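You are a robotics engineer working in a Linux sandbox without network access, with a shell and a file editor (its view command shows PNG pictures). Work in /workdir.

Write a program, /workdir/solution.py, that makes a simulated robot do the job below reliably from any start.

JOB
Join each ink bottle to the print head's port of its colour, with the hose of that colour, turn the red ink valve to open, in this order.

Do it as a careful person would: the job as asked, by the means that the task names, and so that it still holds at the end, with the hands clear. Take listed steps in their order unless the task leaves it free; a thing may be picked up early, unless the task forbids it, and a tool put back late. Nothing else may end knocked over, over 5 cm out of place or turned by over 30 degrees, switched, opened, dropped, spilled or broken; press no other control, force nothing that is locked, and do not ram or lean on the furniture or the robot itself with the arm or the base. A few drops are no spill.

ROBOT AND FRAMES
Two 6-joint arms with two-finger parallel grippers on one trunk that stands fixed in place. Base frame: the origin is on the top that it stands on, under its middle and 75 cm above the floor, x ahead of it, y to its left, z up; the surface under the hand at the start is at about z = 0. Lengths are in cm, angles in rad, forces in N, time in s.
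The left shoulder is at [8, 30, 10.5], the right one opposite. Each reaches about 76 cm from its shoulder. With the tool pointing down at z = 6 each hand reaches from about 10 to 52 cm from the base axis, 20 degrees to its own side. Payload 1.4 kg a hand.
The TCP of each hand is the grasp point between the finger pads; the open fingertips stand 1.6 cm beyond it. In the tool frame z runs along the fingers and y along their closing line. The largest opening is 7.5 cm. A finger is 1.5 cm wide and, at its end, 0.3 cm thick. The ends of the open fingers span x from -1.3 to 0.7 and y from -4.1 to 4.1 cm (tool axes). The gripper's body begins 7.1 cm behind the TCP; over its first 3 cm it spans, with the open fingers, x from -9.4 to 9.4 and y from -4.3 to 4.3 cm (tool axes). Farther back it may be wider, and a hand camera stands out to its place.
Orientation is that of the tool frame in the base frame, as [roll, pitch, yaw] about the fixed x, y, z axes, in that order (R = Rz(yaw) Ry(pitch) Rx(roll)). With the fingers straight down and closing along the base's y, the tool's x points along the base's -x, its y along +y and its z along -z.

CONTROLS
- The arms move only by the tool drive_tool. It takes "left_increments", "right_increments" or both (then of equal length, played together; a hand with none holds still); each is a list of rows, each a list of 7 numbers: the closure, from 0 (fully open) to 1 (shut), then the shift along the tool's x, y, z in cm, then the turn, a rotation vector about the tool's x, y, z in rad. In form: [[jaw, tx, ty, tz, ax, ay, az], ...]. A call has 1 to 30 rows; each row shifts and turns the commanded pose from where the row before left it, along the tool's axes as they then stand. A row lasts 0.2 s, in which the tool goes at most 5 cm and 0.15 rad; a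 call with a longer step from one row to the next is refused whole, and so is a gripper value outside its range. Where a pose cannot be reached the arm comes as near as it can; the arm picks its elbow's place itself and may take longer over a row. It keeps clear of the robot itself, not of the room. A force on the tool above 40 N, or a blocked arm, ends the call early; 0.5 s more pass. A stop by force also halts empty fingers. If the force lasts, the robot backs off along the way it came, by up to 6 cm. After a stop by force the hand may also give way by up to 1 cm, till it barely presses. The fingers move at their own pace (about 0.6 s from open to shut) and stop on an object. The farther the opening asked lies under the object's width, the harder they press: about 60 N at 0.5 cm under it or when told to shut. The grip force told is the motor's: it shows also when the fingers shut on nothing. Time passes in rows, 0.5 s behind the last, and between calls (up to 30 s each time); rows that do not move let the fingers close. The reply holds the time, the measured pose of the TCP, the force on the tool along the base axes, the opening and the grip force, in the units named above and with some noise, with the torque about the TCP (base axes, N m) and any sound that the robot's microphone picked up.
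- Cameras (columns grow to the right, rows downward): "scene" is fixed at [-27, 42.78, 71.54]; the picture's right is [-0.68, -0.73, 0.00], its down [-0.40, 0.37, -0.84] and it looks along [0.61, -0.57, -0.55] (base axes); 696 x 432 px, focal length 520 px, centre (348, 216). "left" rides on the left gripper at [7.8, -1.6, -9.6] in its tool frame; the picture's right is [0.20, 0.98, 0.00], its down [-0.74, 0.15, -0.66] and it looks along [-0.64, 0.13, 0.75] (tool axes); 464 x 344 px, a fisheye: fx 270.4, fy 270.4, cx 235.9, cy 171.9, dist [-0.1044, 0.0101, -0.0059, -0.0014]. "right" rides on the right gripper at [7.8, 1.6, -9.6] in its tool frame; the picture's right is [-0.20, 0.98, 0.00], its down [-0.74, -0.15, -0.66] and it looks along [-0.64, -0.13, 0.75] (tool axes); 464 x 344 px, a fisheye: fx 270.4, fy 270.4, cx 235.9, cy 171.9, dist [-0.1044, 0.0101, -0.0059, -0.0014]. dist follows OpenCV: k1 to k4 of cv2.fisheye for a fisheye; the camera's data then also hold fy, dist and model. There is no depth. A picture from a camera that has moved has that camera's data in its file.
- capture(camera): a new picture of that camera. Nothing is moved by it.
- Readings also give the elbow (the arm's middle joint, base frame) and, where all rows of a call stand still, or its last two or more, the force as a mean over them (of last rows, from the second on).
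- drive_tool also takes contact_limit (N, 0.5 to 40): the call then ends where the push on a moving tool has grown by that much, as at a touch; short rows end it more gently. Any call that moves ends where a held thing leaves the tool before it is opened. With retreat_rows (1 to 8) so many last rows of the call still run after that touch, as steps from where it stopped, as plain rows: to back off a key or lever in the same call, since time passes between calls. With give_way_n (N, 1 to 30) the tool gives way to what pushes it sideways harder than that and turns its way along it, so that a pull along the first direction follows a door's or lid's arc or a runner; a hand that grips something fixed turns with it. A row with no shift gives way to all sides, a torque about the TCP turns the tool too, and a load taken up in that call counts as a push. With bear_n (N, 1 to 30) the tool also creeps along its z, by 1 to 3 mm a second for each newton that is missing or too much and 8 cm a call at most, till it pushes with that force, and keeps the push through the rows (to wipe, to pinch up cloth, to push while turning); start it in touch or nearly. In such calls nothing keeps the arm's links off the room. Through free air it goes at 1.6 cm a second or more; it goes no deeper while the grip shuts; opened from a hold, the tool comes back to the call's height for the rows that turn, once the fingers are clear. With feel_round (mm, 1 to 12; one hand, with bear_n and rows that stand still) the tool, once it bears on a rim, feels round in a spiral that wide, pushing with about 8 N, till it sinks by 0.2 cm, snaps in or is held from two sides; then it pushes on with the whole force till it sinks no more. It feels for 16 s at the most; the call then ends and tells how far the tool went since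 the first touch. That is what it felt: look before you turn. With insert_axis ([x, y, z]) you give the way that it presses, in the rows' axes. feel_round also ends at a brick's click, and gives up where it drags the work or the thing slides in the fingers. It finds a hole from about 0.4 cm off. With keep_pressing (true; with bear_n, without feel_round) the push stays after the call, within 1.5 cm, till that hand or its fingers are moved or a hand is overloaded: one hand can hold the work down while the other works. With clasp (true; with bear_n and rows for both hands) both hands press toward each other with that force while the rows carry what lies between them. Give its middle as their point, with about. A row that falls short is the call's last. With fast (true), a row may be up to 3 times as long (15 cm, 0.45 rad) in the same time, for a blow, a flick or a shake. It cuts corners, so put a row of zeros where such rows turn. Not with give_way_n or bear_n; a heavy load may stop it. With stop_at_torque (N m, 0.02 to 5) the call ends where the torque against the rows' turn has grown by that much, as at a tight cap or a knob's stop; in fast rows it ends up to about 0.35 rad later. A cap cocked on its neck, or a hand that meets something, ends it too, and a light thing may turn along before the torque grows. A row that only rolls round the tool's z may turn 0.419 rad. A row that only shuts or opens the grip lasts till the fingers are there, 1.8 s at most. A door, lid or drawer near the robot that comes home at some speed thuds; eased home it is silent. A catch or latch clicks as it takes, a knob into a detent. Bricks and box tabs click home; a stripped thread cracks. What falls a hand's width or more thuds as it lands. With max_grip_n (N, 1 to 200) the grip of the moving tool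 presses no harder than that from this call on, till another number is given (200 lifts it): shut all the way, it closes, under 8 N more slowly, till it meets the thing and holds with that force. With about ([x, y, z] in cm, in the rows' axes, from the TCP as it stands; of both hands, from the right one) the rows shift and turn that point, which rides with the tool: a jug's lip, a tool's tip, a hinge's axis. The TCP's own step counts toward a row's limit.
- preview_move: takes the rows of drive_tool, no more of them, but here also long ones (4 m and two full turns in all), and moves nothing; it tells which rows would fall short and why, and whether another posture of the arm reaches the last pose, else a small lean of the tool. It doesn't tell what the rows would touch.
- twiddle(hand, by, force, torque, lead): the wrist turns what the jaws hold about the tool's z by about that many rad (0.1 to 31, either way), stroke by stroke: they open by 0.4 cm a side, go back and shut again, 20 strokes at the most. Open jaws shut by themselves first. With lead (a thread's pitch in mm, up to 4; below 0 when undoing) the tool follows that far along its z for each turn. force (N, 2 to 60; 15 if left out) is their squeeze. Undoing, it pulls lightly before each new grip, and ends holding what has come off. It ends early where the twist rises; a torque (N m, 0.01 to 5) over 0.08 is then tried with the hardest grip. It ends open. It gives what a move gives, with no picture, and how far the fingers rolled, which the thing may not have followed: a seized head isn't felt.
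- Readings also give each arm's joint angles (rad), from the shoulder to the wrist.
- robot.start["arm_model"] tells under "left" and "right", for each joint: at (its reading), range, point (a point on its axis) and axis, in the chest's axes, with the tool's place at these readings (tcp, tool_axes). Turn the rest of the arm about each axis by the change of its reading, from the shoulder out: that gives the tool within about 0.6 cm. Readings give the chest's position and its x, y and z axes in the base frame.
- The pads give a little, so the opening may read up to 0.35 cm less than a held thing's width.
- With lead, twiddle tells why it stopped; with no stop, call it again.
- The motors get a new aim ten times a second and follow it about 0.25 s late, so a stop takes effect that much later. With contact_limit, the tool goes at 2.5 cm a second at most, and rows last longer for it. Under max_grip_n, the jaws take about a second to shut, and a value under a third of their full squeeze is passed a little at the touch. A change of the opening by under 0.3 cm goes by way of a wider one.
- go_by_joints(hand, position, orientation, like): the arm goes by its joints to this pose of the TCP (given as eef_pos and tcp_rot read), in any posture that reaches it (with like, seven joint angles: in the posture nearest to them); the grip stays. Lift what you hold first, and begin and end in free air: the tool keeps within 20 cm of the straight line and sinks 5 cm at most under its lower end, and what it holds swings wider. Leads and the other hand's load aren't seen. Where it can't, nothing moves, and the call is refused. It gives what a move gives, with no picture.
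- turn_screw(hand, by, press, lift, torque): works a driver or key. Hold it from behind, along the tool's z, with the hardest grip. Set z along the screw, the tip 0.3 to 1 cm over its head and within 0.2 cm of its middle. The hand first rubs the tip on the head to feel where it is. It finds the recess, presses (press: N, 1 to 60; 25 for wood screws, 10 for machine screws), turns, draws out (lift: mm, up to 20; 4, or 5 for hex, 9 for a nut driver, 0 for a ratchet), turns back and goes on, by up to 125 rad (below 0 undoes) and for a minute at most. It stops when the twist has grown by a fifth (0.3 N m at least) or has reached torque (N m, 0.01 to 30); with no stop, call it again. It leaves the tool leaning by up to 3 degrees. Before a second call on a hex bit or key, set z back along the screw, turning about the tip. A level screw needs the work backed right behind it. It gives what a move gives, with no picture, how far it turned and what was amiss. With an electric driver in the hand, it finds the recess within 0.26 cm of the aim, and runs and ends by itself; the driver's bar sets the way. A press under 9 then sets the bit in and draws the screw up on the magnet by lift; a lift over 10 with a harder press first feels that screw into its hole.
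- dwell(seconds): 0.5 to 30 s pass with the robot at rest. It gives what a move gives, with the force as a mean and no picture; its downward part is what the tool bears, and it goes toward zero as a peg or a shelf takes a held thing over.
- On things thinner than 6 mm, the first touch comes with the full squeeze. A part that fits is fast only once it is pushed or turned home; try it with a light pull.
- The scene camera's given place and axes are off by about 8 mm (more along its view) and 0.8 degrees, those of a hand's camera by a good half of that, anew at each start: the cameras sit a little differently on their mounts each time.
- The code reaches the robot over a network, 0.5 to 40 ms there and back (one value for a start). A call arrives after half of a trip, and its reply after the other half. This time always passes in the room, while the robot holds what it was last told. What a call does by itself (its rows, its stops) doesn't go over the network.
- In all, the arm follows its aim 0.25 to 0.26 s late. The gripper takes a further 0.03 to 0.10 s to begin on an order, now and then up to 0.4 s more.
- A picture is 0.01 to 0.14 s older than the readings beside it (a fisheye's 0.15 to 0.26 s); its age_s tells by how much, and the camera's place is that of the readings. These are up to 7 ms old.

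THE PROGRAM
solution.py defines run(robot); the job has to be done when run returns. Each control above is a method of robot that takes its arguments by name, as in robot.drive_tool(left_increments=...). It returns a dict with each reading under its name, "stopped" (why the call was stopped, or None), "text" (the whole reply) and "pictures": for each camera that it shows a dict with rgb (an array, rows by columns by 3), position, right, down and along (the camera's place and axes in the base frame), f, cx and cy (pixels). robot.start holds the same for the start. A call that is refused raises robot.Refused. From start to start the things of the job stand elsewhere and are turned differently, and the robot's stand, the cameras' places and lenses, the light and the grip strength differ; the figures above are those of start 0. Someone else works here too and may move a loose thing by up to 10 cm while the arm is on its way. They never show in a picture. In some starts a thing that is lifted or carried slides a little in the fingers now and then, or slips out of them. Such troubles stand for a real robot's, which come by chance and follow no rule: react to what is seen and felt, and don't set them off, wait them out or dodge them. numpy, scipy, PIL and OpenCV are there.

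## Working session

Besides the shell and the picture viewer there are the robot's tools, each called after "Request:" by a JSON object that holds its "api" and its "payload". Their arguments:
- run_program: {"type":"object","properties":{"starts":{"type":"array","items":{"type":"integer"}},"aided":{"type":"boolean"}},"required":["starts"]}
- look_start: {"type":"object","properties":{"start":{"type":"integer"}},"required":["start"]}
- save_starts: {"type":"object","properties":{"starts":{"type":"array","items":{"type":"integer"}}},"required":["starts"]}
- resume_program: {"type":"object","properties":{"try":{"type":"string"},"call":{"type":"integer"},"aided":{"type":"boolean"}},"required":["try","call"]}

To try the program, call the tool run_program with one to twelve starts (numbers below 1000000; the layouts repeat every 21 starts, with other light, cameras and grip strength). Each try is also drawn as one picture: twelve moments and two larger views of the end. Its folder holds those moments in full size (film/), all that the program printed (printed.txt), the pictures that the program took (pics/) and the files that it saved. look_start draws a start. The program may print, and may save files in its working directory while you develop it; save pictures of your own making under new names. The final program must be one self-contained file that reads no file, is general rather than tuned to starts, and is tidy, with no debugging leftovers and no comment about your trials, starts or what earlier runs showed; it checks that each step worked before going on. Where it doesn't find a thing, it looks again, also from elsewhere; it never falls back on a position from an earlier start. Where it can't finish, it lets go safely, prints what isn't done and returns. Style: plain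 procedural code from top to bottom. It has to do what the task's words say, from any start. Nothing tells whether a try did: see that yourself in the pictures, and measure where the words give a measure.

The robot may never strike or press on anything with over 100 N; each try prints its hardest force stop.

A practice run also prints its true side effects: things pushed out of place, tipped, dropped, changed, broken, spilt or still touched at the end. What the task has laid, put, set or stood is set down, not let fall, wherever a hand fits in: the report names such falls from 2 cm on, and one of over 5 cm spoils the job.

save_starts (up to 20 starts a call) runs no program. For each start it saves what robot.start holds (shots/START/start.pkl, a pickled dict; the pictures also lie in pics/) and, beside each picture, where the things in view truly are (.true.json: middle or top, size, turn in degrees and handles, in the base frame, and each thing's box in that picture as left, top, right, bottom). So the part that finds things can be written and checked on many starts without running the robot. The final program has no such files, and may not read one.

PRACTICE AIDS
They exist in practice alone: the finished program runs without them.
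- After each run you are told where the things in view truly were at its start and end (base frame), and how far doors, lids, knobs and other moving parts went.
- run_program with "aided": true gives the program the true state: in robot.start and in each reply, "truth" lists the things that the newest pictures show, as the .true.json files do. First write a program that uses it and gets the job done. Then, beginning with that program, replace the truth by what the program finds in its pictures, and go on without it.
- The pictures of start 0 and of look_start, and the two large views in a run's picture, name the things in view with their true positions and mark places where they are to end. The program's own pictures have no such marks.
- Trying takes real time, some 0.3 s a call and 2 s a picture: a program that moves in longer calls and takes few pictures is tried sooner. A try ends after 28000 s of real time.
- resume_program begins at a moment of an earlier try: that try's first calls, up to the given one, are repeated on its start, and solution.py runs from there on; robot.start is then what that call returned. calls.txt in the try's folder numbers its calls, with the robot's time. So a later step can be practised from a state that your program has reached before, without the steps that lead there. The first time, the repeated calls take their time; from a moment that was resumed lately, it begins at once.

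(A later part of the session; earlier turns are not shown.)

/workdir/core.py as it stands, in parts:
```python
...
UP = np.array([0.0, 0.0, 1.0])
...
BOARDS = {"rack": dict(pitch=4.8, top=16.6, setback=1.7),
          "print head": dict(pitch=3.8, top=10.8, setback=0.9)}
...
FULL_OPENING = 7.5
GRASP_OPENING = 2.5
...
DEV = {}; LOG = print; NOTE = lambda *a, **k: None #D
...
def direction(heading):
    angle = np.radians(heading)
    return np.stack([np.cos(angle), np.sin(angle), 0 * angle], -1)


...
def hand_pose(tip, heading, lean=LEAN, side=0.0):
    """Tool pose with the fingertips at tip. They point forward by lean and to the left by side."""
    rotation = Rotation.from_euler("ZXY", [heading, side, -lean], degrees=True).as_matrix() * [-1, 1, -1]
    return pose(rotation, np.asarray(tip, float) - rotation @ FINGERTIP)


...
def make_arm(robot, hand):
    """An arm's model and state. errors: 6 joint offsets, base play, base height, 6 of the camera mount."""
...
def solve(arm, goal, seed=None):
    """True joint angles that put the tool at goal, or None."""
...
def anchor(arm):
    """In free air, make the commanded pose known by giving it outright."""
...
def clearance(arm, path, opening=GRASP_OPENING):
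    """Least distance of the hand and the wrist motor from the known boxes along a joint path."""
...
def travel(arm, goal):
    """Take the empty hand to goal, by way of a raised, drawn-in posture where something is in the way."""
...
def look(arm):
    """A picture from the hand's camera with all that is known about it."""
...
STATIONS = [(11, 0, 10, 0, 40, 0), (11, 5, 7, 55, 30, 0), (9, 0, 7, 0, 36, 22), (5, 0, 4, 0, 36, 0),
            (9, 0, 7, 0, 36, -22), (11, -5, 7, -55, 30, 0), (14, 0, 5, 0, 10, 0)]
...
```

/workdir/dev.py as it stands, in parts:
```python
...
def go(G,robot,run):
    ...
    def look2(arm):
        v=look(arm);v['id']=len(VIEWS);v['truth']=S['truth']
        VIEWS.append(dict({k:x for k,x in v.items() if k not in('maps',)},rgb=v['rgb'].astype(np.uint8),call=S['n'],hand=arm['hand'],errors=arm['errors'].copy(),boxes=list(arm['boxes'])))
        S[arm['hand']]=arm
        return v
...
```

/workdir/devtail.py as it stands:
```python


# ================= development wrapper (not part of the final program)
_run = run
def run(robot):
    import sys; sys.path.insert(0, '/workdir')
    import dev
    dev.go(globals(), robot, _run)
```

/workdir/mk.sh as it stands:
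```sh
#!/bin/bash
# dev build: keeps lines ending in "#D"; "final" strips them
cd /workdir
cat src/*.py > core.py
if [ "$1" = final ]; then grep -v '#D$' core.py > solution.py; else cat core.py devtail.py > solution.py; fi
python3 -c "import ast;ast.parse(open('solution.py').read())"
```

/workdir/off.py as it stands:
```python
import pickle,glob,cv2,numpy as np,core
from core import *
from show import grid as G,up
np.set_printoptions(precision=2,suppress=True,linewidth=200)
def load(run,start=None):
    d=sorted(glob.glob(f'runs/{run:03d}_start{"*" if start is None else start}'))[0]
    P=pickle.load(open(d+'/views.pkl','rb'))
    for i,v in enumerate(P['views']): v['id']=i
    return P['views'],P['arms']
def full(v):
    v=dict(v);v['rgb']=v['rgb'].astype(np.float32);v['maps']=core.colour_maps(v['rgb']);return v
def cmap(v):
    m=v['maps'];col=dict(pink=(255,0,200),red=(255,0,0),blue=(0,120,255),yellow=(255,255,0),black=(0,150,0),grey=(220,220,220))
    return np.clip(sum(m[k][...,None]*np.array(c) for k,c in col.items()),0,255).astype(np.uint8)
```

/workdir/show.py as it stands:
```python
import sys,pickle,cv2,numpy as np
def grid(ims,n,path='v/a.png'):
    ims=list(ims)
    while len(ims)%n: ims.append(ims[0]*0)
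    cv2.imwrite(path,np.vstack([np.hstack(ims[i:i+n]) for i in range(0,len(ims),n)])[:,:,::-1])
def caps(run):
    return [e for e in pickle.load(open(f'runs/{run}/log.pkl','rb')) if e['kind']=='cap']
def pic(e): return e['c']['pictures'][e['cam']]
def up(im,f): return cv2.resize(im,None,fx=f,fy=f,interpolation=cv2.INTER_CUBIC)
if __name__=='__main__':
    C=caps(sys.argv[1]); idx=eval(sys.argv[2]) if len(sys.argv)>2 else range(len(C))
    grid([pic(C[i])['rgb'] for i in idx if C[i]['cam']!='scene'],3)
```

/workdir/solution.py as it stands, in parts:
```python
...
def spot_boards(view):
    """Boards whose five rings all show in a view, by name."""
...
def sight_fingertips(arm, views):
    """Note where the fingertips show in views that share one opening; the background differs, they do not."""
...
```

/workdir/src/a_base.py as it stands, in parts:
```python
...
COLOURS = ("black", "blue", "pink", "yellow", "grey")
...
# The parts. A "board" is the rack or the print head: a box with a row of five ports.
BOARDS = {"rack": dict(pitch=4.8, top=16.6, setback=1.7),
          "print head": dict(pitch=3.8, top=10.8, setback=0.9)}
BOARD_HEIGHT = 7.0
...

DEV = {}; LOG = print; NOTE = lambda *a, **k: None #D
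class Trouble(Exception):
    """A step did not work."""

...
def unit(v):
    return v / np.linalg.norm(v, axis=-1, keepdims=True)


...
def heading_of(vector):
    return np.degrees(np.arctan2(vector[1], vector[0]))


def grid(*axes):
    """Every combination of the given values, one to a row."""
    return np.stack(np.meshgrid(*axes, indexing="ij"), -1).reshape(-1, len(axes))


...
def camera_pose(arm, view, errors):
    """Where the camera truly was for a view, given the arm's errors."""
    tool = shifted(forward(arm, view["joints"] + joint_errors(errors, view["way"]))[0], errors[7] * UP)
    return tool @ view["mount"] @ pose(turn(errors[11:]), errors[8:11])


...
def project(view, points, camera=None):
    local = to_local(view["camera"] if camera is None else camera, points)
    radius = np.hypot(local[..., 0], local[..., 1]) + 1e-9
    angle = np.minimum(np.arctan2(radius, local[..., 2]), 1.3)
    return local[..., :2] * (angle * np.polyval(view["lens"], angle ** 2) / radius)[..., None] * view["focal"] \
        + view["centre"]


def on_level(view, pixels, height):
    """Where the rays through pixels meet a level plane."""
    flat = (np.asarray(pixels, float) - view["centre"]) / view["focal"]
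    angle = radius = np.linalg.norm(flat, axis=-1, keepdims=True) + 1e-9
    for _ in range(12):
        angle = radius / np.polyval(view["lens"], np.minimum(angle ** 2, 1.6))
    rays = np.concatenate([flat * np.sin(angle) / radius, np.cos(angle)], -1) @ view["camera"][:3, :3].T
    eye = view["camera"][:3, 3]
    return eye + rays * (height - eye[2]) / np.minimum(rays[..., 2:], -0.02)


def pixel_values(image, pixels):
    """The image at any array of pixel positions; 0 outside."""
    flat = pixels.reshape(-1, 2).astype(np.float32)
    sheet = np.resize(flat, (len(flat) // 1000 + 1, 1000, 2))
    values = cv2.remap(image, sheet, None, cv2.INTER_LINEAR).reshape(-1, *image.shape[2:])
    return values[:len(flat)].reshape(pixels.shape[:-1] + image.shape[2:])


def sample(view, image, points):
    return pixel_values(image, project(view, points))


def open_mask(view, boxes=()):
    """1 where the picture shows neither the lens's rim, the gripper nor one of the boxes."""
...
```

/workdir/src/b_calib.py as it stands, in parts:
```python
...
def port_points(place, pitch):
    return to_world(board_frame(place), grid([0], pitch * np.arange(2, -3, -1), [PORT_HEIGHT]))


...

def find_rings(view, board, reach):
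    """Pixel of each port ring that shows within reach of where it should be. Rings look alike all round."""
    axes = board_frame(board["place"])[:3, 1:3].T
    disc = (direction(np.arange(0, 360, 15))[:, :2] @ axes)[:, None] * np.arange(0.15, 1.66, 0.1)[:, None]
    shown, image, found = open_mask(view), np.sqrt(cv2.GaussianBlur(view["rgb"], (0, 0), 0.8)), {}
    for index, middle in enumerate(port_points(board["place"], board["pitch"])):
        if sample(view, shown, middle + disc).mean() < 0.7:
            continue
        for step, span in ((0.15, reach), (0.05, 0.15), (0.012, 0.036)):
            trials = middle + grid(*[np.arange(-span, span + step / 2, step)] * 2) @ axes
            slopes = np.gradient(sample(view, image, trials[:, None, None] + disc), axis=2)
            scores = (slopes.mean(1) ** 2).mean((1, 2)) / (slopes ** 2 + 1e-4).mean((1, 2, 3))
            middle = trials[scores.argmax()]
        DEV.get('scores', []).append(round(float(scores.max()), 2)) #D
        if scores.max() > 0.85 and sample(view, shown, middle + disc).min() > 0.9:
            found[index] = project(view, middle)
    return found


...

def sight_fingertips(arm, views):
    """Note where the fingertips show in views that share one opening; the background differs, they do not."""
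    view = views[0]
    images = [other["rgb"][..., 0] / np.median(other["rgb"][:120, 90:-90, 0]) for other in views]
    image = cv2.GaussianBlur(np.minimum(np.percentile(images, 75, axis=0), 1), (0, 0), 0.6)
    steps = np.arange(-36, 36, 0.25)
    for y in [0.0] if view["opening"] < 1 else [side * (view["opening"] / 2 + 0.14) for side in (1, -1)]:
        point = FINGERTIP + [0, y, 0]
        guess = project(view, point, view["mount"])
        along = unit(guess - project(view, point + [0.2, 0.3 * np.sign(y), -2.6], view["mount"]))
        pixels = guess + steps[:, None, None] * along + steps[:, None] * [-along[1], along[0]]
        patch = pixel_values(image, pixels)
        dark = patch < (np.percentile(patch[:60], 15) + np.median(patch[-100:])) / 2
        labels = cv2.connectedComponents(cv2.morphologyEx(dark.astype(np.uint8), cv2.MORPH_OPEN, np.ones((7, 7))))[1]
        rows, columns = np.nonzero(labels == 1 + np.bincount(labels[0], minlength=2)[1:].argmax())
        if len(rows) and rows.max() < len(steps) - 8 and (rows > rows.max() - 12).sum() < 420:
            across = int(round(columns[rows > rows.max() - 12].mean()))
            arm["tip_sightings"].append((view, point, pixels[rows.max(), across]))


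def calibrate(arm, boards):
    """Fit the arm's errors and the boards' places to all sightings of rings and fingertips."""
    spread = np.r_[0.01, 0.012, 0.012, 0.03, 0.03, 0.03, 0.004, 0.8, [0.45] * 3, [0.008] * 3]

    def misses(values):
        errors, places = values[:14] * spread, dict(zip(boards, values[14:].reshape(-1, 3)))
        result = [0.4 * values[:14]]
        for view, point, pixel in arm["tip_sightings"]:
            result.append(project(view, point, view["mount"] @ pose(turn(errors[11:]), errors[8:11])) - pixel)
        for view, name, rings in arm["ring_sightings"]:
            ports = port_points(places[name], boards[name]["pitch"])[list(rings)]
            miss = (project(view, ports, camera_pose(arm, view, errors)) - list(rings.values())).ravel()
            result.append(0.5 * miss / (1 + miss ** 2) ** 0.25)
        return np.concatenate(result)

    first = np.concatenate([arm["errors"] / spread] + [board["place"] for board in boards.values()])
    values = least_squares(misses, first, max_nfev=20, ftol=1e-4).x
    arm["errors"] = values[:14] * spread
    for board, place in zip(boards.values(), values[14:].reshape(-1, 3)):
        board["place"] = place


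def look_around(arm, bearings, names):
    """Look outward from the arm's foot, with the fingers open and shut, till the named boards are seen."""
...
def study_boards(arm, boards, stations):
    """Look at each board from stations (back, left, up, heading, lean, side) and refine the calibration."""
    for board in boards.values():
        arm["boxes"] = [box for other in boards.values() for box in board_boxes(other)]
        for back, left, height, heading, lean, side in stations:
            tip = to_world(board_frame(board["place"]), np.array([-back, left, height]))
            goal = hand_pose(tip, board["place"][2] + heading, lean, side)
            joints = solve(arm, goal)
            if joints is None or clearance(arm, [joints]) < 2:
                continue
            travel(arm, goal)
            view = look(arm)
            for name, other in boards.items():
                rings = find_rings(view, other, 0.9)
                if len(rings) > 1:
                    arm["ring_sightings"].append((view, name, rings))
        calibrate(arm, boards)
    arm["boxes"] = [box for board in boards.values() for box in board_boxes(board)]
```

View /workdir/runs/013_start0/film.png

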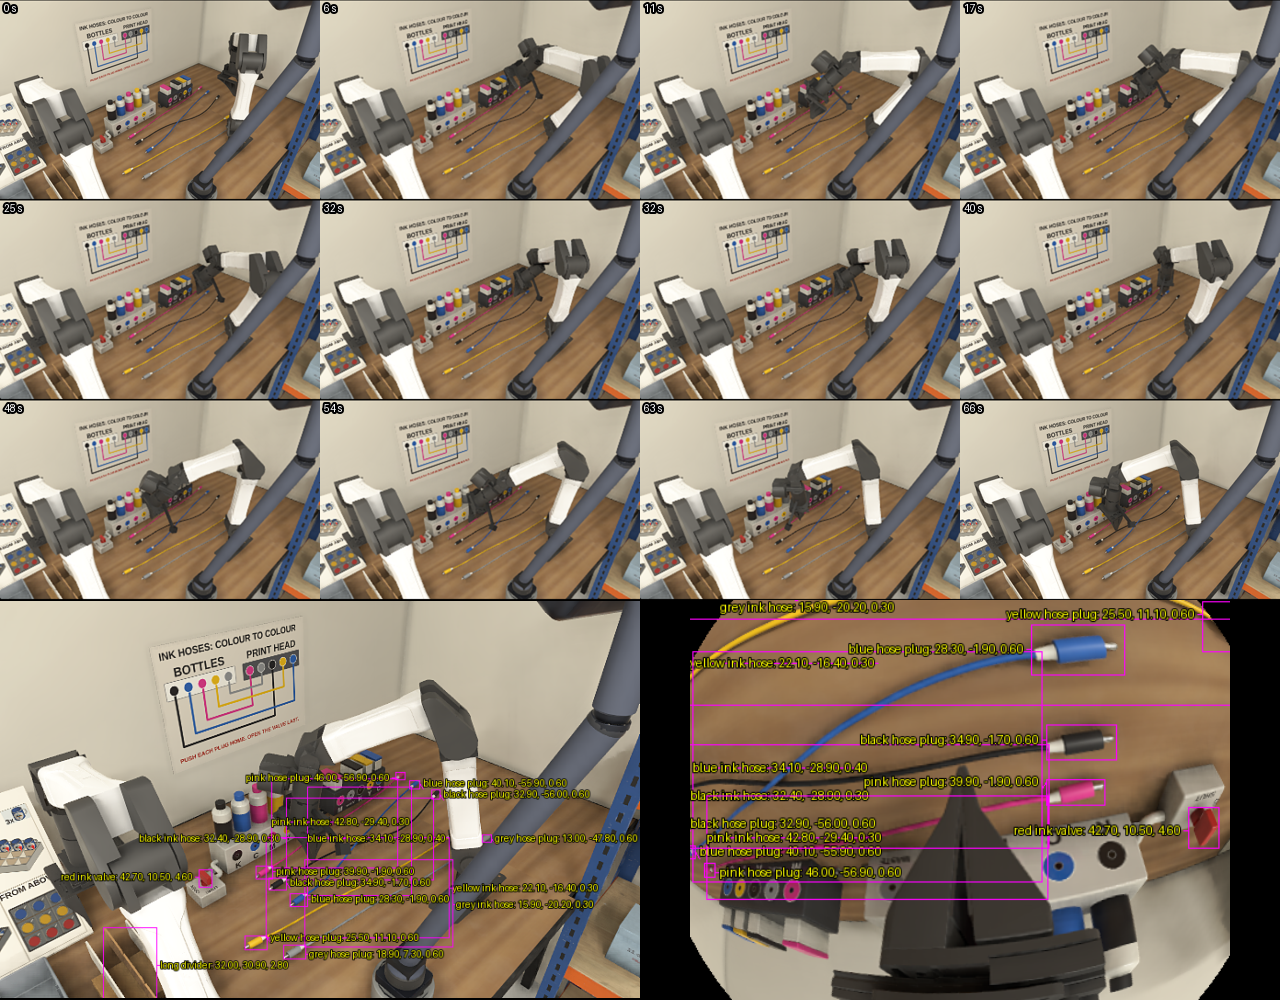

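```bash
cd /workdir && cat >> dev.py <<'EOF'
def mine(boards):
    """4x4: true frame -> calibrated frame"""
    a,b=boards['rack']['place'][:2],boards['print head']['place'][:2]
    t=np.arctan2(*(a-b)[::-1])-np.pi/2;T=np.eye(4);T[:2,:2]=[[np.cos(t),-np.sin(t)],[np.sin(t),np.cos(t)]]
    T[:2,3]=(a+b)/2-T[:2,:2]@[45,-23.5];return T
def plugs(truth,boards):
    T=mine(boards);t0=np.degrees(np.arctan2(T[1,0],T[0,0]))
    return [dict(colour=t['name'].split()[0],at=T[:3,:3]@t['centre']+T[:3,3],heading=t['yaw']+90+t0,tilt=t.get('tilt')) for t in truth or [] if 'plug' in t['name']]
EOF
sed -i "s/errors=arm\['errors'\].copy(),/errors=arm['errors'].copy(),boards=copy.deepcopy(S.get('boards')),/" dev.py
cat > src/z_run.py <<'EOF'
def run(robot):
    import dev
    arm = make_arm(robot, "right")
    anchor(arm)
    boards = DEV['boards'] = look_around(arm, [-35, -10, 15, 40], BOARDS)
    study_boards(arm, boards, STATIONS)
    LOG(np.degrees(arm['errors'][:7]), arm['errors'][7:11], [(b['name'], b['place']) for b in boards.values()], len(arm['ring_sightings']))
    arm['opening'] = FULL_OPENING
    P = {}
    for bearing in range(70, -81, -25):
        travel(arm, hand_pose(arm['foot'] + 30 * direction(bearing) + 18 * UP, bearing - 90, -25, 20))
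        for p in dev.plugs(look(arm)['truth'], boards): P[p['at'][1] > -25, p['colour']] = p
    arm['opening'] = GRASP_OPENING
    for (left, c), p in sorted(P.items()):
        h = p['heading'] + 180 * ((direction(p['heading'])[1] > 0) != left)
        goal = hand_pose(p['at'] + 4.5 * direction(h) + 4 * UP, h, 25)
        q = solve(arm, goal)
        if q is None or clearance(arm, [q]) < 1: LOG('skip', p); continue
        travel(arm, goal); look(arm)
    LOG(np.degrees(arm['lead']))
    LOG(robot.preview_move(right_increments=[[1,0,25,5,0,0,0]]))
    LOG(robot.preview_move(right_increments=[[1,0,1,0,0,0,0]]))
EOF
./mk.sh
```

```text
(no output)
```

Request:
{"api": "run_program", "payload": {"starts": [0,3,6,7,10,13], "aided": true}}

```text
start 0: the program crashed; ended at 21 s after 17 calls; force stops 0; side effects: none; picture: runs/014_start0/film.png
truly, at the start (base frame, cm): yellow ink hose middle [22.1, -16.4, 0.3]; yellow hose plug middle [25.5, 11.1, 0.6], turned 173.0 degrees; yellow hose plug middle [19.0, -43.9, 0.6], turned -6.0 degrees; grey ink hose middle [15.9, -20.2, 0.3]; grey hose plug middle [18.9, 7.3, 0.6], turned 173.0 degrees; grey hose plug middle [13.0, -47.8, 0.6], turned -5.0 degrees; blue ink hose middle [34.1, -28.9, 0.4]; blue hose plug middle [28.3, -1.9, 0.6], turned 4.0 degrees; blue hose plug middle [40.1, -55.9, 0.6], turned -173.0 degrees; black ink hose middle [32.4, -28.9, 0.3]; black hose plug middle [34.9, -1.7, 0.6], turned 2.0 degrees; black hose plug middle [32.9, -56.0, 0.6], turned -167.0 degrees; pink ink hose middle [42.8, -29.4, 0.3]; pink hose plug middle [39.9, -1.9, 0.6], turned -174.0 degrees; pink hose plug middle [46.0, -56.9, 0.6], turned 9.0 degrees; red ink valve middle [42.7, 10.5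, 4.6], turned to 0.0 degrees (shut 0.0, open 90.0)
truly, at the end (base frame, cm): yellow ink hose middle [22.1, -16.4, 0.3]; yellow hose plug middle [25.5, 11.1, 0.6], turned 173.0 degrees; yellow hose plug middle [19.0, -43.9, 0.6], turned -6.0 degrees; grey ink hose middle [15.9, -20.2, 0.3]; grey hose plug middle [18.9, 7.3, 0.6], turned 173.0 degrees; grey hose plug middle [13.0, -47.8, 0.6], turned -5.0 degrees; blue ink hose middle [34.1, -28.9, 0.4]; blue hose plug middle [28.3, -1.9, 0.6], turned 4.0 degrees; blue hose plug middle [40.1, -55.9, 0.6], turned -173.0 degrees; black ink hose middle [32.4, -28.9, 0.3]; black hose plug middle [34.9, -1.7, 0.6], turned 2.0 degrees; black hose plug middle [32.9, -56.0, 0.6], turned -167.0 degrees; pink ink hose middle [42.8, -29.4, 0.3]; pink hose plug middle [39.9, -1.9, 0.6], turned -174.0 degrees; pink hose plug middle [46.0, -56.9, 0.6], turned 9.0 degrees; red ink valve middle [42.7, 10.5, 4.6], turned to 0.0 degrees (shut 0.0, open 90.0)
truly, parts that move: red ink valve turns from 0 (shut) to 90 (open) degrees: 0 at the start, 0 to 0 on the way, 0 at the end
Traceback (most recent call last):
  File "solution.py", line 573, in run
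    dev.go(globals(), robot, _run)
    ~~~~~~^^^^^^^^^^^^^^^^^^^^^^^^
  File "/workdir/dev.py", line 30, in go
    try: run(Wrap(robot))
         ~~~^^^^^^^^^^^^^
  File "solution.py", line 549, in run
    study_boards(arm, boards, STATIONS)
                              ^^^^^^^^
NameError: name 'STATIONS' is not defined

start 3: the program crashed; ended at 62 s after 49 calls; force stops 0; side effects: none; picture: runs/014_start3/film.png
truly, at the start (base frame, cm): yellow ink hose middle [18.2, -13.9, 0.3]; yellow hose plug middle [16.5, 13.8, 0.6], turned -177.0 degrees; yellow hose plug middle [20.1, -41.5, 0.6], turned 4.0 degrees; grey ink hose middle [12.2, -14.2, 0.3]; grey hose plug middle [10.8, 13.4, 0.6], turned -177.0 degrees; grey hose plug middle [13.8, -41.8, 0.6], turned 4.0 degrees; blue ink hose middle [37.6, -14.8, 0.4]; blue hose plug middle [34.4, 12.6, 0.6], turned 179.0 degrees; blue hose plug middle [43.4, -41.8, 0.6], turned 14.0 degrees; black ink hose middle [28.7, -17.1, 0.3]; black hose plug middle [27.0, 10.5, 0.6], turned -177.0 degrees; black hose plug middle [30.7, -44.7, 0.6], turned 4.0 degrees; pink ink hose middle [38.0, -20.9, 0.3]; pink hose plug middle [37.7, 6.6, 0.6], turned -176.0 degrees; pink hose plug middle [39.7, -48.2, 0.6], turned 13.0 degrees; red ink valve middle [42.7, 10.5, 4.6], turned to 0.0 degrees (shut 0.0, open 90.0)
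truly, at the end (base frame, cm): yellow ink hose middle [18.2, -13.9, 0.3]; yellow hose plug middle [16.5, 13.8, 0.6], turned -177.0 degrees; yellow hose plug middle [20.1, -41.5, 0.6], turned 4.0 degrees; grey ink hose middle [12.2, -14.2, 0.3]; grey hose plug middle [10.8, 13.4, 0.6], turned -177.0 degrees; blue ink hose middle [37.6, -14.8, 0.4]; blue hose plug middle [34.4, 12.6, 0.6], turned 179.0 degrees; blue hose plug middle [43.4, -41.8, 0.6], turned 14.0 degrees; black ink hose middle [28.7, -17.1, 0.3]; black hose plug middle [27.0, 10.5, 0.6], turned -177.0 degrees; black hose plug middle [30.7, -44.7, 0.6], turned 4.0 degrees; pink ink hose middle [38.0, -20.9, 0.3]; pink hose plug middle [37.7, 6.6, 0.6], turned -176.0 degrees; pink hose plug middle [39.7, -48.2, 0.6], turned 13.0 degrees; red ink valve middle [42.7, 10.5, 4.6], turned to 0.0 degrees (shut 0.0, open 90.0); long divider middle [32.0, 30.9, 2.8], turned 0.0 degrees
truly, parts that move: red ink valve turns from 0 (shut) to 90 (open) degrees: 0 at the start, 0 to 0 on the way, 0 at the end
Traceback (most recent call last):
  File "solution.py", line 573, in run
    dev.go(globals(), robot, _run)
    ~~~~~~^^^^^^^^^^^^^^^^^^^^^^^^
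  File "/workdir/dev.py", line 30, in go
    try: run(Wrap(robot))
         ~~~^^^^^^^^^^^^^
  File "solution.py", line 548, in run
    boards = DEV['boards'] = look_around(arm, [-35, -10, 15, 40], BOARDS)
                             ~~~~~~~~~~~^^^^^^^^^^^^^^^^^^^^^^^^^^^^^^^^^
  File "solution.py", line 521, in look_around
    raise Trouble("the ports were not found")
<run_path>.Trouble: the ports were not found

start 6: the program crashed; ended at 22 s after 17 calls; force stops 0; side effects: none; picture: runs/014_start6/film.png
truly, at the start (base frame, cm): yellow ink hose middle [21.9, -14.9, 0.3]; yellow hose plug middle [25.5, 12.5, 0.6], turned 171.0 degrees; yellow hose plug middle [18.6, -42.4, 0.6], turned -7.0 degrees; grey ink hose middle [32.3, -11.7, 0.3]; grey hose plug middle [31.3, 15.9, 0.6], turned -178.0 degrees; grey hose plug middle [33.5, -39.4, 0.6], turned 4.0 degrees; blue ink hose middle [40.5, -31.7, 0.3]; blue hose plug middle [42.5, -4.1, 0.6], turned 176.0 degrees; blue hose plug middle [38.7, -59.3, 0.6], turned -3.0 degrees; black ink hose middle [25.3, -23.4, 0.3]; black hose plug middle [27.8, 4.1, 0.6], turned 167.0 degrees; black hose plug middle [25.1, -51.0, 0.6], turned 1.0 degrees; pink ink hose middle [31.7, -25.9, 0.3]; pink hose plug middle [29.2, 1.7, 0.6], turned -175.0 degrees; pink hose plug middle [34.3, -53.4, 0.6], turned 6.0 degrees; red ink valve middle [42.7, 10.5, 4.6], turned to 0.0 degrees (shut 0.0, open 90.0)
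truly, at the end (base frame, cm): yellow ink hose middle [21.9, -14.9, 0.3]; yellow hose plug middle [25.5, 12.5, 0.6], turned 171.0 degrees; yellow hose plug middle [18.6, -42.4, 0.6], turned -7.0 degrees; grey ink hose middle [32.3, -11.7, 0.3]; grey hose plug middle [31.3, 15.9, 0.6], turned -178.0 degrees; grey hose plug middle [33.5, -39.4, 0.6], turned 4.0 degrees; blue ink hose middle [40.5, -31.7, 0.3]; blue hose plug middle [42.5, -4.1, 0.6], turned 176.0 degrees; blue hose plug middle [38.7, -59.3, 0.6], turned -3.0 degrees; black ink hose middle [25.3, -23.4, 0.3]; black hose plug middle [27.8, 4.1, 0.6], turned 167.0 degrees; black hose plug middle [25.1, -51.0, 0.6], turned 1.0 degrees; pink ink hose middle [31.7, -25.9, 0.3]; pink hose plug middle [29.2, 1.7, 0.6], turned -175.0 degrees; pink hose plug middle [34.3, -53.4, 0.6], turned 6.0 degrees; red ink valve middle [42.7, 10.5, 4.6], turned to 0.0 degrees (shut 0.0, open 90.0)
truly, parts that move: red ink valve turns from 0 (shut) to 90 (open) degrees: 0 at the start, 0 to 0 on the way, 0 at the end
Traceback (most recent call last):
  File "solution.py", line 573, in run
    dev.go(globals(), robot, _run)
    ~~~~~~^^^^^^^^^^^^^^^^^^^^^^^^
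  File "/workdir/dev.py", line 30, in go
    try: run(Wrap(robot))
         ~~~^^^^^^^^^^^^^
  File "solution.py", line 549, in run
    study_boards(arm, boards, STATIONS)
                              ^^^^^^^^
NameError: name 'STATIONS' is not defined

start 7: the program crashed; ended at 21 s after 17 calls; force stops 0; side effects: none; picture: runs/014_start7/film.png
truly, at the start (base frame, cm): yellow ink hose middle [20.7, -9.9, 0.5]; yellow hose plug middle [15.2, 17.0, 0.6], turned 5.0 degrees; yellow hose plug middle [20.6, -36.7, 0.7], turned 175.0 degrees; grey ink hose middle [22.8, -26.6, 0.3]; grey hose plug middle [23.6, 1.1, 0.6], turned 179.0 degrees; grey hose plug middle [22.1, -54.3, 0.6], turned -1.0 degrees; blue ink hose middle [17.3, -16.2, 0.3]; blue hose plug middle [22.6, 10.3, 0.6], turned -178.0 degrees; blue hose plug middle [12.2, -42.9, 0.6], turned 0.0 degrees; black ink hose middle [29.1, -26.7, 0.3]; black hose plug middle [30.1, 1.0, 0.6], turned 178.0 degrees; black hose plug middle [28.4, -54.3, 0.6], turned -1.0 degrees; pink ink hose middle [34.5, -13.8, 0.3]; pink hose plug middle [32.9, 13.9, 0.6], turned -177.0 degrees; pink hose plug middle [36.2, -41.4, 0.6], turned 4.0 degrees; red ink valve middle [42.7, 10.5, 4.6], turned to 0.0 degrees (shut 0.0, open 90.0)
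truly, at the end (base frame, cm): yellow ink hose middle [20.7, -9.9, 0.5]; yellow hose plug middle [15.2, 17.0, 0.6], turned 5.0 degrees; yellow hose plug middle [20.6, -36.7, 0.7], turned 175.0 degrees; grey ink hose middle [22.8, -26.6, 0.3]; grey hose plug middle [23.6, 1.1, 0.6], turned 179.0 degrees; grey hose plug middle [22.1, -54.3, 0.6], turned -1.0 degrees; blue ink hose middle [17.3, -16.2, 0.3]; blue hose plug middle [22.6, 10.3, 0.6], turned -178.0 degrees; black ink hose middle [29.1, -26.7, 0.3]; black hose plug middle [30.1, 1.0, 0.6], turned 178.0 degrees; black hose plug middle [28.4, -54.3, 0.6], turned -1.0 degrees; pink ink hose middle [34.5, -13.8, 0.3]; pink hose plug middle [32.9, 13.9, 0.6], turned -177.0 degrees; pink hose plug middle [36.2, -41.4, 0.6], turned 4.0 degrees; red ink valve middle [42.7, 10.5, 4.6], turned to 0.0 degrees (shut 0.0, open 90.0); long divider middle [32.0, 30.9, 2.8], turned 0.0 degrees
truly, parts that move: red ink valve turns from 0 (shut) to 90 (open) degrees: 0 at the start, 0 to 0 on the way, 0 at the end
Traceback (most recent call last):
  File "solution.py", line 573, in run
    dev.go(globals(), robot, _run)
    ~~~~~~^^^^^^^^^^^^^^^^^^^^^^^^
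  File "/workdir/dev.py", line 30, in go
    try: run(Wrap(robot))
         ~~~^^^^^^^^^^^^^
  File "solution.py", line 549, in run
    study_boards(arm, boards, STATIONS)
                              ^^^^^^^^
NameError: name 'STATIONS' is not defined

start 10: the program crashed; ended at 21 s after 17 calls; force stops 0; side effects: none; picture: runs/014_start10/film.png
truly, at the start (base frame, cm): yellow ink hose middle [16.9, -20.3, 0.3]; yellow hose plug middle [16.8, 7.3, 0.6], turned -176.0 degrees; yellow hose plug middle [16.3, -48.0, 0.6], turned -1.0 degrees; grey ink hose middle [27.8, -10.9, 0.4]; grey hose plug middle [33.3, 15.8, 0.6], turned -3.0 degrees; grey hose plug middle [21.2, -37.5, 0.6], turned 175.0 degrees; blue ink hose middle [32.2, -21.5, 0.7]; blue hose plug middle [23.8, -1.2, 0.7], turned -110.0 degrees; blue hose plug middle [22.0, -45.0, 0.6], turned -36.0 degrees; black ink hose middle [23.0, -11.2, 0.3]; black hose plug middle [16.7, 15.7, 0.6], turned 15.0 degrees; black hose plug middle [29.9, -37.9, 0.6], turned -172.0 degrees; pink ink hose middle [36.7, -23.5, 0.3]; pink hose plug middle [35.7, 4.2, 0.6], turned -179.0 degrees; pink hose plug middle [37.8, -51.2, 0.6], turned 3.0 degrees; red ink valve middle [42.7, 10.5, 4.6], turned to 0.0 degrees (shut 0.0, open 90.0)
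truly, at the end (base frame, cm): yellow ink hose middle [16.9, -20.3, 0.3]; yellow hose plug middle [16.8, 7.3, 0.6], turned -176.0 degrees; yellow hose plug middle [16.3, -48.0, 0.6], turned -1.0 degrees; grey ink hose middle [27.8, -10.9, 0.4]; grey hose plug middle [33.3, 15.8, 0.6], turned -3.0 degrees; grey hose plug middle [21.2, -37.5, 0.6], turned 175.0 degrees; blue ink hose middle [32.2, -21.5, 0.7]; blue hose plug middle [23.8, -1.2, 0.7], turned -110.0 degrees; blue hose plug middle [22.0, -45.0, 0.6], turned -36.0 degrees; black ink hose middle [23.0, -11.2, 0.3]; black hose plug middle [16.7, 15.7, 0.6], turned 15.0 degrees; black hose plug middle [29.9, -37.9, 0.6], turned -172.0 degrees; pink ink hose middle [36.7, -23.5, 0.3]; pink hose plug middle [35.7, 4.2, 0.6], turned -179.0 degrees; pink hose plug middle [37.8, -51.2, 0.6], turned 3.0 degrees; red ink valve middle [42.7, 10.5, 4.6], turned to 0.0 degrees (shut 0.0, open 90.0)
truly, parts that move: red ink valve turns from 0 (shut) to 90 (open) degrees: 0 at the start, 0 to 0 on the way, 0 at the end
Traceback (most recent call last):
  File "solution.py", line 573, in run
    dev.go(globals(), robot, _run)
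    ~~~~~~^^^^^^^^^^^^^^^^^^^^^^^^
  File "/workdir/dev.py", line 30, in go
    try: run(Wrap(robot))
         ~~~^^^^^^^^^^^^^
  File "solution.py", line 549, in run
    study_boards(arm, boards, STATIONS)
                              ^^^^^^^^
NameError: name 'STATIONS' is not defined

start 13: the program crashed; ended at 22 s after 17 calls; force stops 0; side effects: none; picture: runs/014_start13/film.png
truly, at the start (base frame, cm): yellow ink hose middle [19.6, -15.2, 0.3]; yellow hose plug middle [23.0, 12.2, 0.6], turned 173.0 degrees; yellow hose plug middle [16.5, -42.7, 0.6], turned -6.0 degrees; grey ink hose middle [26.2, -29.2, 0.4]; grey hose plug middle [36.7, -4.0, 0.7], turned 148.0 degrees; grey hose plug middle [21.3, -56.3, 0.6], turned -9.0 degrees; blue ink hose middle [33.8, -30.7, 0.4]; blue hose plug middle [38.7, -3.6, 0.6], turned -9.0 degrees; blue hose plug middle [30.2, -58.0, 0.6], turned 174.0 degrees; black ink hose middle [29.0, -14.5, 0.3]; black hose plug middle [27.8, 13.1, 0.6], turned 2.0 degrees; black hose plug middle [30.1, -42.1, 0.6], turned -179.0 degrees; pink ink hose middle [35.4, -23.1, 0.3]; pink hose plug middle [35.8, 4.6, 0.6], turned 175.0 degrees; pink hose plug middle [35.1, -50.7, 0.6], turned -6.0 degrees; red ink valve middle [42.7, 10.5, 4.6], turned to 0.0 degrees (shut 0.0, open 90.0)
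truly, at the end (base frame, cm): yellow ink hose middle [19.6, -15.2, 0.3]; yellow hose plug middle [23.0, 12.2, 0.6], turned 173.0 degrees; yellow hose plug middle [16.5, -42.7, 0.6], turned -6.0 degrees; grey ink hose middle [26.2, -29.2, 0.4]; grey hose plug middle [36.7, -4.0, 0.7], turned 148.0 degrees; grey hose plug middle [21.3, -56.3, 0.6], turned -9.0 degrees; blue ink hose middle [33.8, -30.7, 0.4]; blue hose plug middle [38.7, -3.6, 0.6], turned -9.0 degrees; blue hose plug middle [30.2, -58.0, 0.6], turned 174.0 degrees; black ink hose middle [29.0, -14.5, 0.3]; black hose plug middle [27.8, 13.1, 0.6], turned 2.0 degrees; black hose plug middle [30.1, -42.1, 0.6], turned -179.0 degrees; pink ink hose middle [35.4, -23.1, 0.3]; pink hose plug middle [35.8, 4.6, 0.6], turned 175.0 degrees; pink hose plug middle [35.1, -50.7, 0.6], turned -6.0 degrees; red ink valve middle [42.7, 10.5, 4.6], turned to 0.0 degrees (shut 0.0, open 90.0)
truly, parts that move: red ink valve turns from 0 (shut) to 90 (open) degrees: 0 at the start, 0 to 0 on the way, 0 at the end
Traceback (most recent call last):
  File "solution.py", line 573, in run
    dev.go(globals(), robot, _run)
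    ~~~~~~^^^^^^^^^^^^^^^^^^^^^^^^
  File "/workdir/dev.py", line 30, in go
    try: run(Wrap(robot))
         ~~~^^^^^^^^^^^^^
  File "solution.py", line 549, in run
    study_boards(arm, boards, STATIONS)
                              ^^^^^^^^
NameError: name 'STATIONS' is not defined
```

```bash
cd /workdir && tail -n 20 runs/014*/dev.txt | cut -c1-420
```

```text
==> runs/014_start0/dev.txt <==
[c17 v7 21s] real 26 cpu 2

==> runs/014_start10/dev.txt <==
[c17 v7 20s] real 26 cpu 2

==> runs/014_start13/dev.txt <==
[c17 v7 22s] real 27 cpu 3

==> runs/014_start3/dev.txt <==
[c49 v23 62s] real 72 cpu 6

==> runs/014_start6/dev.txt <==
[c17 v7 21s] real 26 cpu 3

==> runs/014_start7/dev.txt <==
[c17 v7 21s] real 24 cpu 1
```

```bash
cd /workdir && cat > lint.py <<'EOF'
import symtable,builtins,sys,re
src=open(sys.argv[1]).read();t=symtable.symtable(src,'s','exec');top={s.get_name() for s in t.get_symbols() if s.is_assigned() or s.is_imported() or s.is_namespace()}
def walk(x):
    for s in x.get_symbols():
        if s.is_global() and s.is_referenced() and s.get_name() not in top and not hasattr(builtins,s.get_name()): print('UNDEFINED',s.get_name(),'in',x.get_name())
    for c in x.get_children(): walk(c)
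walk(t)
if len(sys.argv)>2: print('unused:',[n for n in top if len(re.findall(r'\b'+n+r'\b',src))<2], 'long:',[i+1 for i,l in enumerate(src.split('\n')) if len(l)>120])
EOF
sed -i '$d' mk.sh; echo 'python3 lint.py solution.py $1' >> mk.sh
python3 - <<'EOF'
s=open('/workdir/src/a_base.py').read()
s=s.replace('''

DEV = {}''','''
# Fingertip places from which a board is studied: back, left, up, heading, lean, side.
STATIONS = [(11, 0, 10, 0, 40, 0), (11, 5, 7, 55, 30, 0), (9, 0, 7, 0, 36, 22), (5, 0, 4, 0, 36, 0),
            (9, 0, 7, 0, 36, -22), (11, -5, 7, -55, 30, 0), (14, 0, 5, 0, 10, 0)]


DEV = {}''')
open('/workdir/src/a_base.py','w').write(s)
EOF
./mk.sh; cat > t1.py <<'EOF'
from off import *
V,A=load(14,3)
V=[full(v) for v in V[:8]]
for i,v in enumerate(V):
    core.DEV['scores']=[]
    b=core.spot_boards(v);print(i,[(k,x[0]['place'],''.join(c[:3] for c in x[0]['colours'])) for k,x in b.items()],core.DEV['scores'][:15])
arm=A['right'];arm['tip_sightings']=[]
sight_fingertips(arm,V[:4]);sight_fingertips(arm,V[4:]);print([x[1:] for x in arm['tip_sightings']])
G([x for v in V[:4] for x in (v['rgb'].astype(np.uint8),(cmap(v)*(.4+.6*open_mask(v))[...,None]).astype(np.uint8))],4)
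EOF
python3 t1.py
```

```text
0 [('print head', array([ 49.98, -40.  ,   0.73]), 'pingreblayelblu')] [0.37, 0.23, 0.59, 0.49, 0.3, 0.55, 0.37, 0.23, 0.59, 0.49, 0.43, 0.55, 0.37, 0.23, 0.59]
1 [('print head', array([ 48.56, -39.46,  -3.21]), 'pingreblayelblu')] [0.4, 0.33, 0.56, 0.33, 0.54, 0.58, 0.4, 0.33, 0.56, 0.33, 0.4, 0.58, 0.4, 0.33, 0.56]
2 [('print head', array([ 46.49, -38.62,  -6.33]), 'pingreblayelblu')] [0.33, 0.72, 0.39, 0.51, 0.85, 0.72, 0.39, 0.51, 0.85, 0.28, 0.72, 0.29, 0.37, 0.59, 0.85]
3 [] [0.72, 0.31, 0.47, 0.57, 0.9, 0.68, 0.28, 0.7, 0.28, 0.47, 0.45, 0.68, 0.28, 0.7, 0.28]
4 [] [0.66, 0.41, 0.42, 0.42, 0.92, 0.72, 0.28, 0.66, 0.25, 0.38, 0.39, 0.72, 0.28, 0.66, 0.25]
5 [('print head', array([ 46.27, -38.71,  -8.87]), 'pingreblayelblu')] [0.31, 0.45, 0.6, 0.89, 0.57, 0.76, 0.42, 0.81, 0.25, 0.76, 0.42, 0.68, 0.44, 0.76, 0.42]
6 [('print head', array([ 48.87, -39.99,  -4.66]), 'pingreblayelblu')] [0.58, 0.78, 0.38, 0.59, 0.44, 0.78, 0.38, 0.59, 0.44, 0.25, 0.78, 0.45, 0.41, 0.43, 0.44]
7 [] [0.45, 0.42, 0.57, 0.4, 0.99, 0.97, 0.99, 0.97, 0.99, 0.97, 0.99, 0.99, 0.97, 0.99, 0.97]
[(array([0.3 , 3.89, 1.6 ]), array([315.2 , 123.13])), (array([ 0.3 , -3.89,  1.6 ]), array([163.61, 148.18])), (array([0.3, 0. , 1.6]), array([236.88, 133.67]))]
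```

View /workdir/v/a.png

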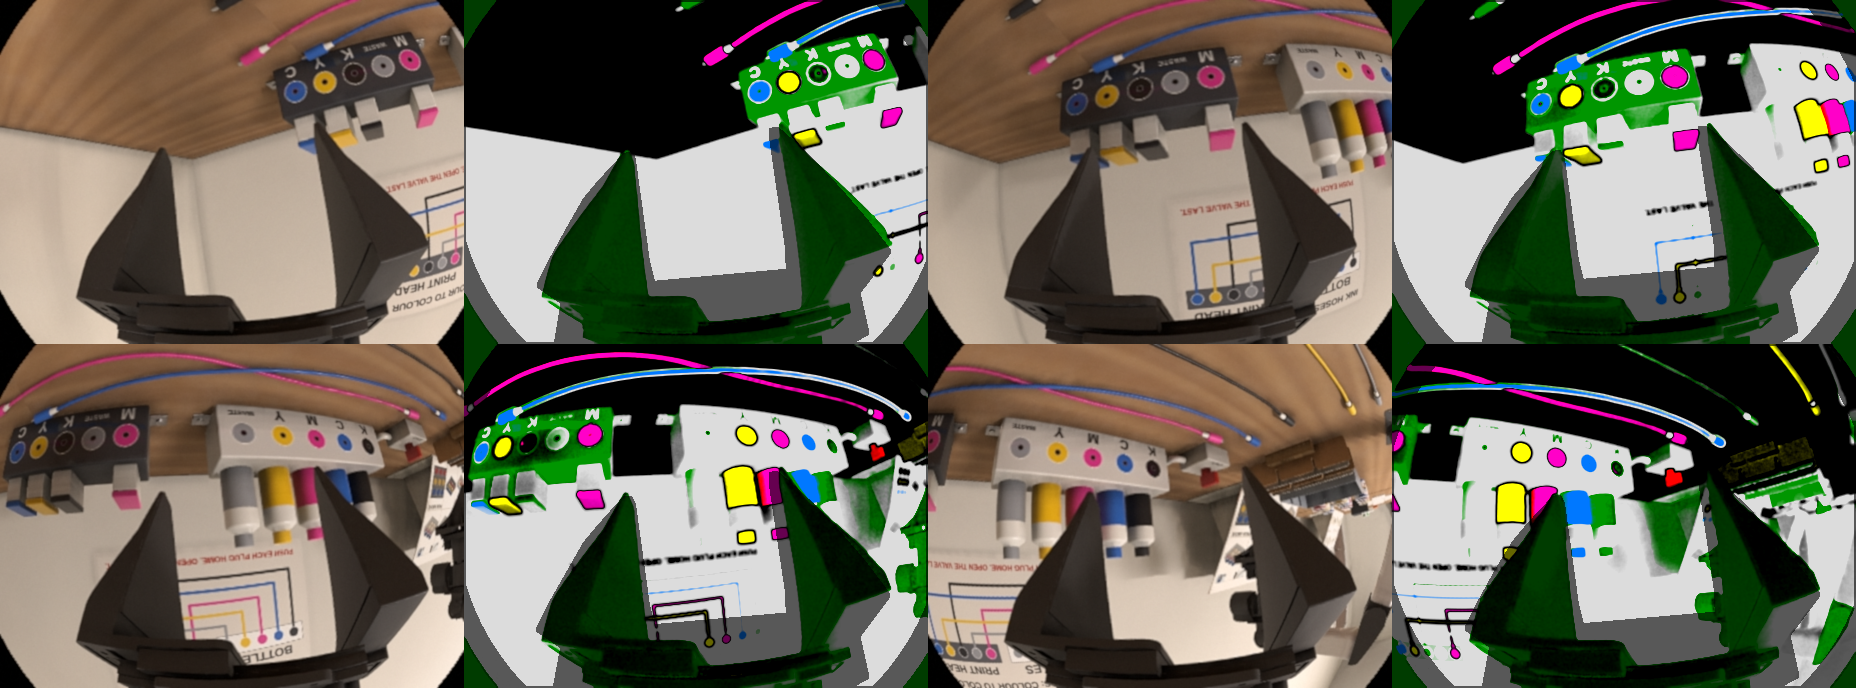

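```bash
cd /workdir && python3 - <<'EOF'
s=open('src/b_calib.py').read()
a=s.index('def find_rings');b=s.index('def sight_fingertips')
s=s[:a]+'''def find_rings(view, ports, reach):
    """Pixel of each port ring that shows within reach of where it should be. Rings look alike all round."""
    axes = np.array([unit((ports[0] - ports[-1]) * [1, 1, 0]), UP])
    disc = (direction(np.arange(0, 360, 15))[:, :2] @ axes)[:, None] * np.arange(0.15, 1.66, 0.1)[:, None]
    shown, image, found = open_mask(view), np.sqrt(cv2.GaussianBlur(view["rgb"], (0, 0), 0.8)), {}
    for index, middle in enumerate(ports):
        if sample(view, shown, middle + disc).mean() < 0.7:
            continue
        for step, span in ((0.15, reach), (0.05, 0.15), (0.012, 0.036)):
            trials = middle + grid(*[np.arange(-span, span + step / 2, step)] * 2) @ axes
            slopes = np.gradient(sample(view, image, trials[:, None, None] + disc), axis=2)
            scores = (slopes.mean(1) ** 2).mean((1, 2)) / (slopes ** 2 + 1e-4).mean((1, 2, 3))
            middle = trials[scores.argmax()]
        DEV.get('scores', []).append(round(float(scores.max()), 2)) #D
        if scores.max() > 0.85 and sample(view, shown, middle + disc).min() > 0.9:
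            found[index] = project(view, middle)
    return found


def round_spots(view, colour):
    """Rays to the round spots of a colour."""
    _, _, stats, middles = cv2.connectedComponentsWithStats((view["maps"][colour] > 0.5).astype(np.uint8))
    return [rays_through(view, middle) for (_, _, width, height, area), middle in zip(stats[1:], middles[1:])
            if 80 < area < 2500 and area > 0.55 * width * height and 0.5 < width / height < 2]


def spot_boards(view):
    """Boards whose five rings all show in a view. The three bright rings tell where to try for the row."""
    boards, eye = {}, view["camera"][:3, 3]
    for rays in product(*[round_spots(view, colour) for colour in ("pink", "blue", "yellow")]):
        left, middle, right = sorted(rays, key=lambda ray: np.cross(ray, sum(rays))[2])
        if abs(unit(np.cross(left, right)) @ middle) > 0.008:
            continue
        shares = np.linalg.lstsq(np.c_[left, right], middle, rcond=None)[0]
        for (i, j, k), (name, kind) in product(combinations(range(5), 3), BOARDS.items()):
            first, last = shares[0] * left / (k - j), shares[1] * right / (j - i)
            step = (last - first) / (k - i)
            ports = eye + (first + np.outer(np.arange(5) - i, step)) * kind["pitch"] / np.linalg.norm(step)
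            dark = np.median(sample(view, view["maps"]["light"], (ports[1:] + ports[:-1]) / 2)) < -0.15
            if name in boards or dark != kind["dark"] or abs(unit(step)[2]) > 0.25:
                continue
            rings = find_rings(view, ports, 0.6)
            if len(rings) == 5:
                spots = ports[:, None] + 0.55 * grid([-1, 1], [-1, 1]) @ [unit(step), UP]
                pixels = project(view, spots) + (list(rings.values()) - project(view, ports))[:, None]
                likeness = {colour: pixel_values(image, pixels).mean(1) for colour, image in view["maps"].items()}
                likeness["black"] -= 0.3 * likeness["light"]
                colours = max(permutations(COLOURS), key=lambda row: sum(likeness[c][n] for n, c in enumerate(row)))
                place = np.r_[ports[2, :2], heading_of(np.cross(UP, step))]
                boards[name] = dict(kind, name=name, place=place, colours=colours), rings
    return boards


'''+s[b:]
s=s.replace('rings = find_rings(view, other, 0.9)','rings = find_rings(view, port_points(other["place"], other["pitch"]), 0.9)')
s=s.replace('0.5 * miss / (1 + miss ** 2) ** 0.25','0.5 * miss / (1 + miss ** 2 / 9) ** 0.25').replace('max_nfev=20','max_nfev=40')
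open('src/b_calib.py','w').write(s)
s=open('src/a_base.py').read()
s=s.replace('setback=1.7)','setback=1.7, dark=False)').replace('setback=0.9)','setback=0.9, dark=True)')
s=s.replace('''def on_level(view, pixels, height):
    """Where the rays through pixels meet a level plane."""
''','''def rays_through(view, pixels):
''').replace('''    rays = np.concatenate([flat * np.sin(angle) / radius, np.cos(angle)], -1) @ view["camera"][:3, :3].T
    eye = view["camera"][:3, 3]
''','''    return np.concatenate([flat * np.sin(angle) / radius, np.cos(angle)], -1) @ view["camera"][:3, :3].T


def on_level(view, pixels, height):
    """Where the rays through pixels meet a level plane."""
    eye, rays = view["camera"][:3, 3], rays_through(view, pixels)
''')
open('src/a_base.py','w').write(s)
EOF
./mk.sh; cat > t1.py <<'EOF'
from off import *
for r,s in ((14,3),(14,0),(14,6),(14,7),(14,10),(14,13),(13,4),(12,1)):
    V,A=load(r,s)
    V=[full(v) for v in V[:8]]
    arm=A['right'];arm['tip_sightings']=[];arm['ring_sightings']=[];arm['errors']*=0;B={};o=[]
    for i,v in enumerate(V):
        b=core.spot_boards(v);o.append(''.join(k[0] for k in b))
        for n,(x,rr) in b.items():
            assert B.setdefault(n,x)['colours']==x['colours'];arm['ring_sightings'].append((v,n,rr))
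    sight_fingertips(arm,V[:4]);sight_fingertips(arm,V[4:])
    print(s,o,len(arm['tip_sightings']),[b['place'] for b in B.values()]);calibrate(arm,B)
    print('    ',np.degrees(arm['errors'][:7]),arm['errors'][7:11],[b['place'] for b in B.values()],max(np.abs(project(v,port_points(B[n]['place'],B[n]['pitch']),camera_pose(arm,v,arm['errors']))-list(rr.values())).max() for v,n,rr in arm['ring_sightings']).round(2))
EOF
python3 t1.py
```

```text
3 ['p', 'p', 'pr', 'r', 'r', 'rp', 'p', ''] 3 [array([ 45.41, -39.65,  -1.18]), array([45.14, -8.24, -2.8 ])]
     [-0.    0.27  0.44  3.3   0.15 -2.13  0.27] [ 0.12 -0.17  0.34  0.45] [array([ 43.54, -38.77,  -0.29]), array([43.68, -8.77, -0.46])] 0.95
0 ['p', 'p', 'rp', 'r', 'r', 'rp', 'p', ''] 3 [array([ 45.2 , -38.91,   1.11]), array([45.52, -7.77,  2.16])]
     [-0.   -0.01  0.22  1.75  0.56 -0.38  0.24] [ 0.12  0.08 -0.07  0.12] [array([ 44.25, -38.67,  -0.08]), array([44.3 , -8.66, -0.07])] 0.7
6 ['p', 'p', 'pr', 'r', 'r', 'rp', 'p', ''] 3 [array([ 45.48, -38.66,   2.16]), array([44.94, -7.47,  1.75])]
     [0.   0.32 0.24 2.04 1.73 1.5  0.23] [ 0.22  0.02  0.72 -0.05] [array([ 44.02, -39.06,  -0.66]), array([44.37, -9.05, -0.8 ])] 0.76
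7 ['p', 'p', 'rp', 'r', 'r', 'rp', 'p', ''] 3 [array([ 44.71, -39.59,   3.  ]), array([45.36, -7.43,  3.33])]
     [-0.    0.94  0.38  3.18 -0.88  3.87  0.24] [ 0.47 -0.04  1.1  -0.14] [array([ 43.55, -38.11,  -0.06]), array([43.59, -8.09, -0.12])] 0.8
10 ['p', 'p', 'rp', 'r', 'r', 'rp', 'p', ''] 3 [array([ 45.14, -36.94,   0.96]), array([44.22, -8.98, -0.2 ])]
     [-0.    0.13 -0.5  -3.78 -0.75  1.16  0.14] [ 0.1  -0.25  0.12 -0.15] [array([ 46.7 , -38.43,  -0.41]), array([46.96, -8.39, -0.11])] 0.8
13 ['p', 'p', 'r', 'r', 'r', 'rp', 'p', ''] 3 [array([ 45.55, -40.22,  -3.86]), array([46.53, -8.94, -2.83])]
     [-0.    0.01  0.18  1.51 -1.06 -5.64  0.19] [0.1  0.58 0.49 0.04] [array([ 44.41, -38.47,   0.36]), array([44.18, -8.44,  0.46])] 0.75
4 ['p', 'p', 'pr', 'r', 'r', 'rp', 'p', ''] 3 [array([ 46.  , -38.9 ,  -1.79]), array([46.  , -8.04, -0.45])]
     [-0.    0.5  -0.09  0.34  0.03 -1.71  0.27] [ 0.26 -0.12 -0.19 -0.47] [array([ 44.95, -38.69,  -0.18]), array([45.06, -8.71, -0.27])] 0.87
1 ['p', 'p', 'rp', 'r', 'r', 'rp', 'p', ''] 3 [array([ 44.34, -38.21,   1.63]), array([44.25, -8.5 ,  0.86])]
     [ 0.   -0.11  0.1   0.95 -0.01  1.16  0.21] [-0.01  0.01  0.42  0.83] [array([ 44.71, -38.49,  -0.15]), array([44.7 , -8.46, -0.09])] 0.7
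```

```bash
cd /workdir && sed -i 's/spread = np.r_\[0.01, 0.012, 0.012, 0.03, 0.03, 0.03, 0.004, 0.8, \[0.45\] \* 3/spread = np.r_[0.01, 0.012, 0.012, 0.05, 0.05, 0.05, 0.004, 0.8, [0.5] * 3/' src/b_calib.py && python3 - <<'EOF'
s=open('/workdir/src/b_calib.py').read()
s=s.replace('''    arm["errors"] = values[:14] * spread
''','''    arm["errors"] = values[:14] * spread
    m = misses(values); LOG('cal', np.degrees(arm['errors'][:7]), arm['errors'][7:11], values[14:], 'tips', m[14:20], 'rms %.2f max %.2f n %d' % (2 * m[20:].std(), 2 * abs(m[20:]).max(), len(arm['ring_sightings']))) #D
''')
open('/workdir/src/b_calib.py','w').write(s)
EOF
sed -i '/LOG(np.degrees(arm\[.errors/d' src/z_run.py; ./mk.sh
```

```text
(no output)
```

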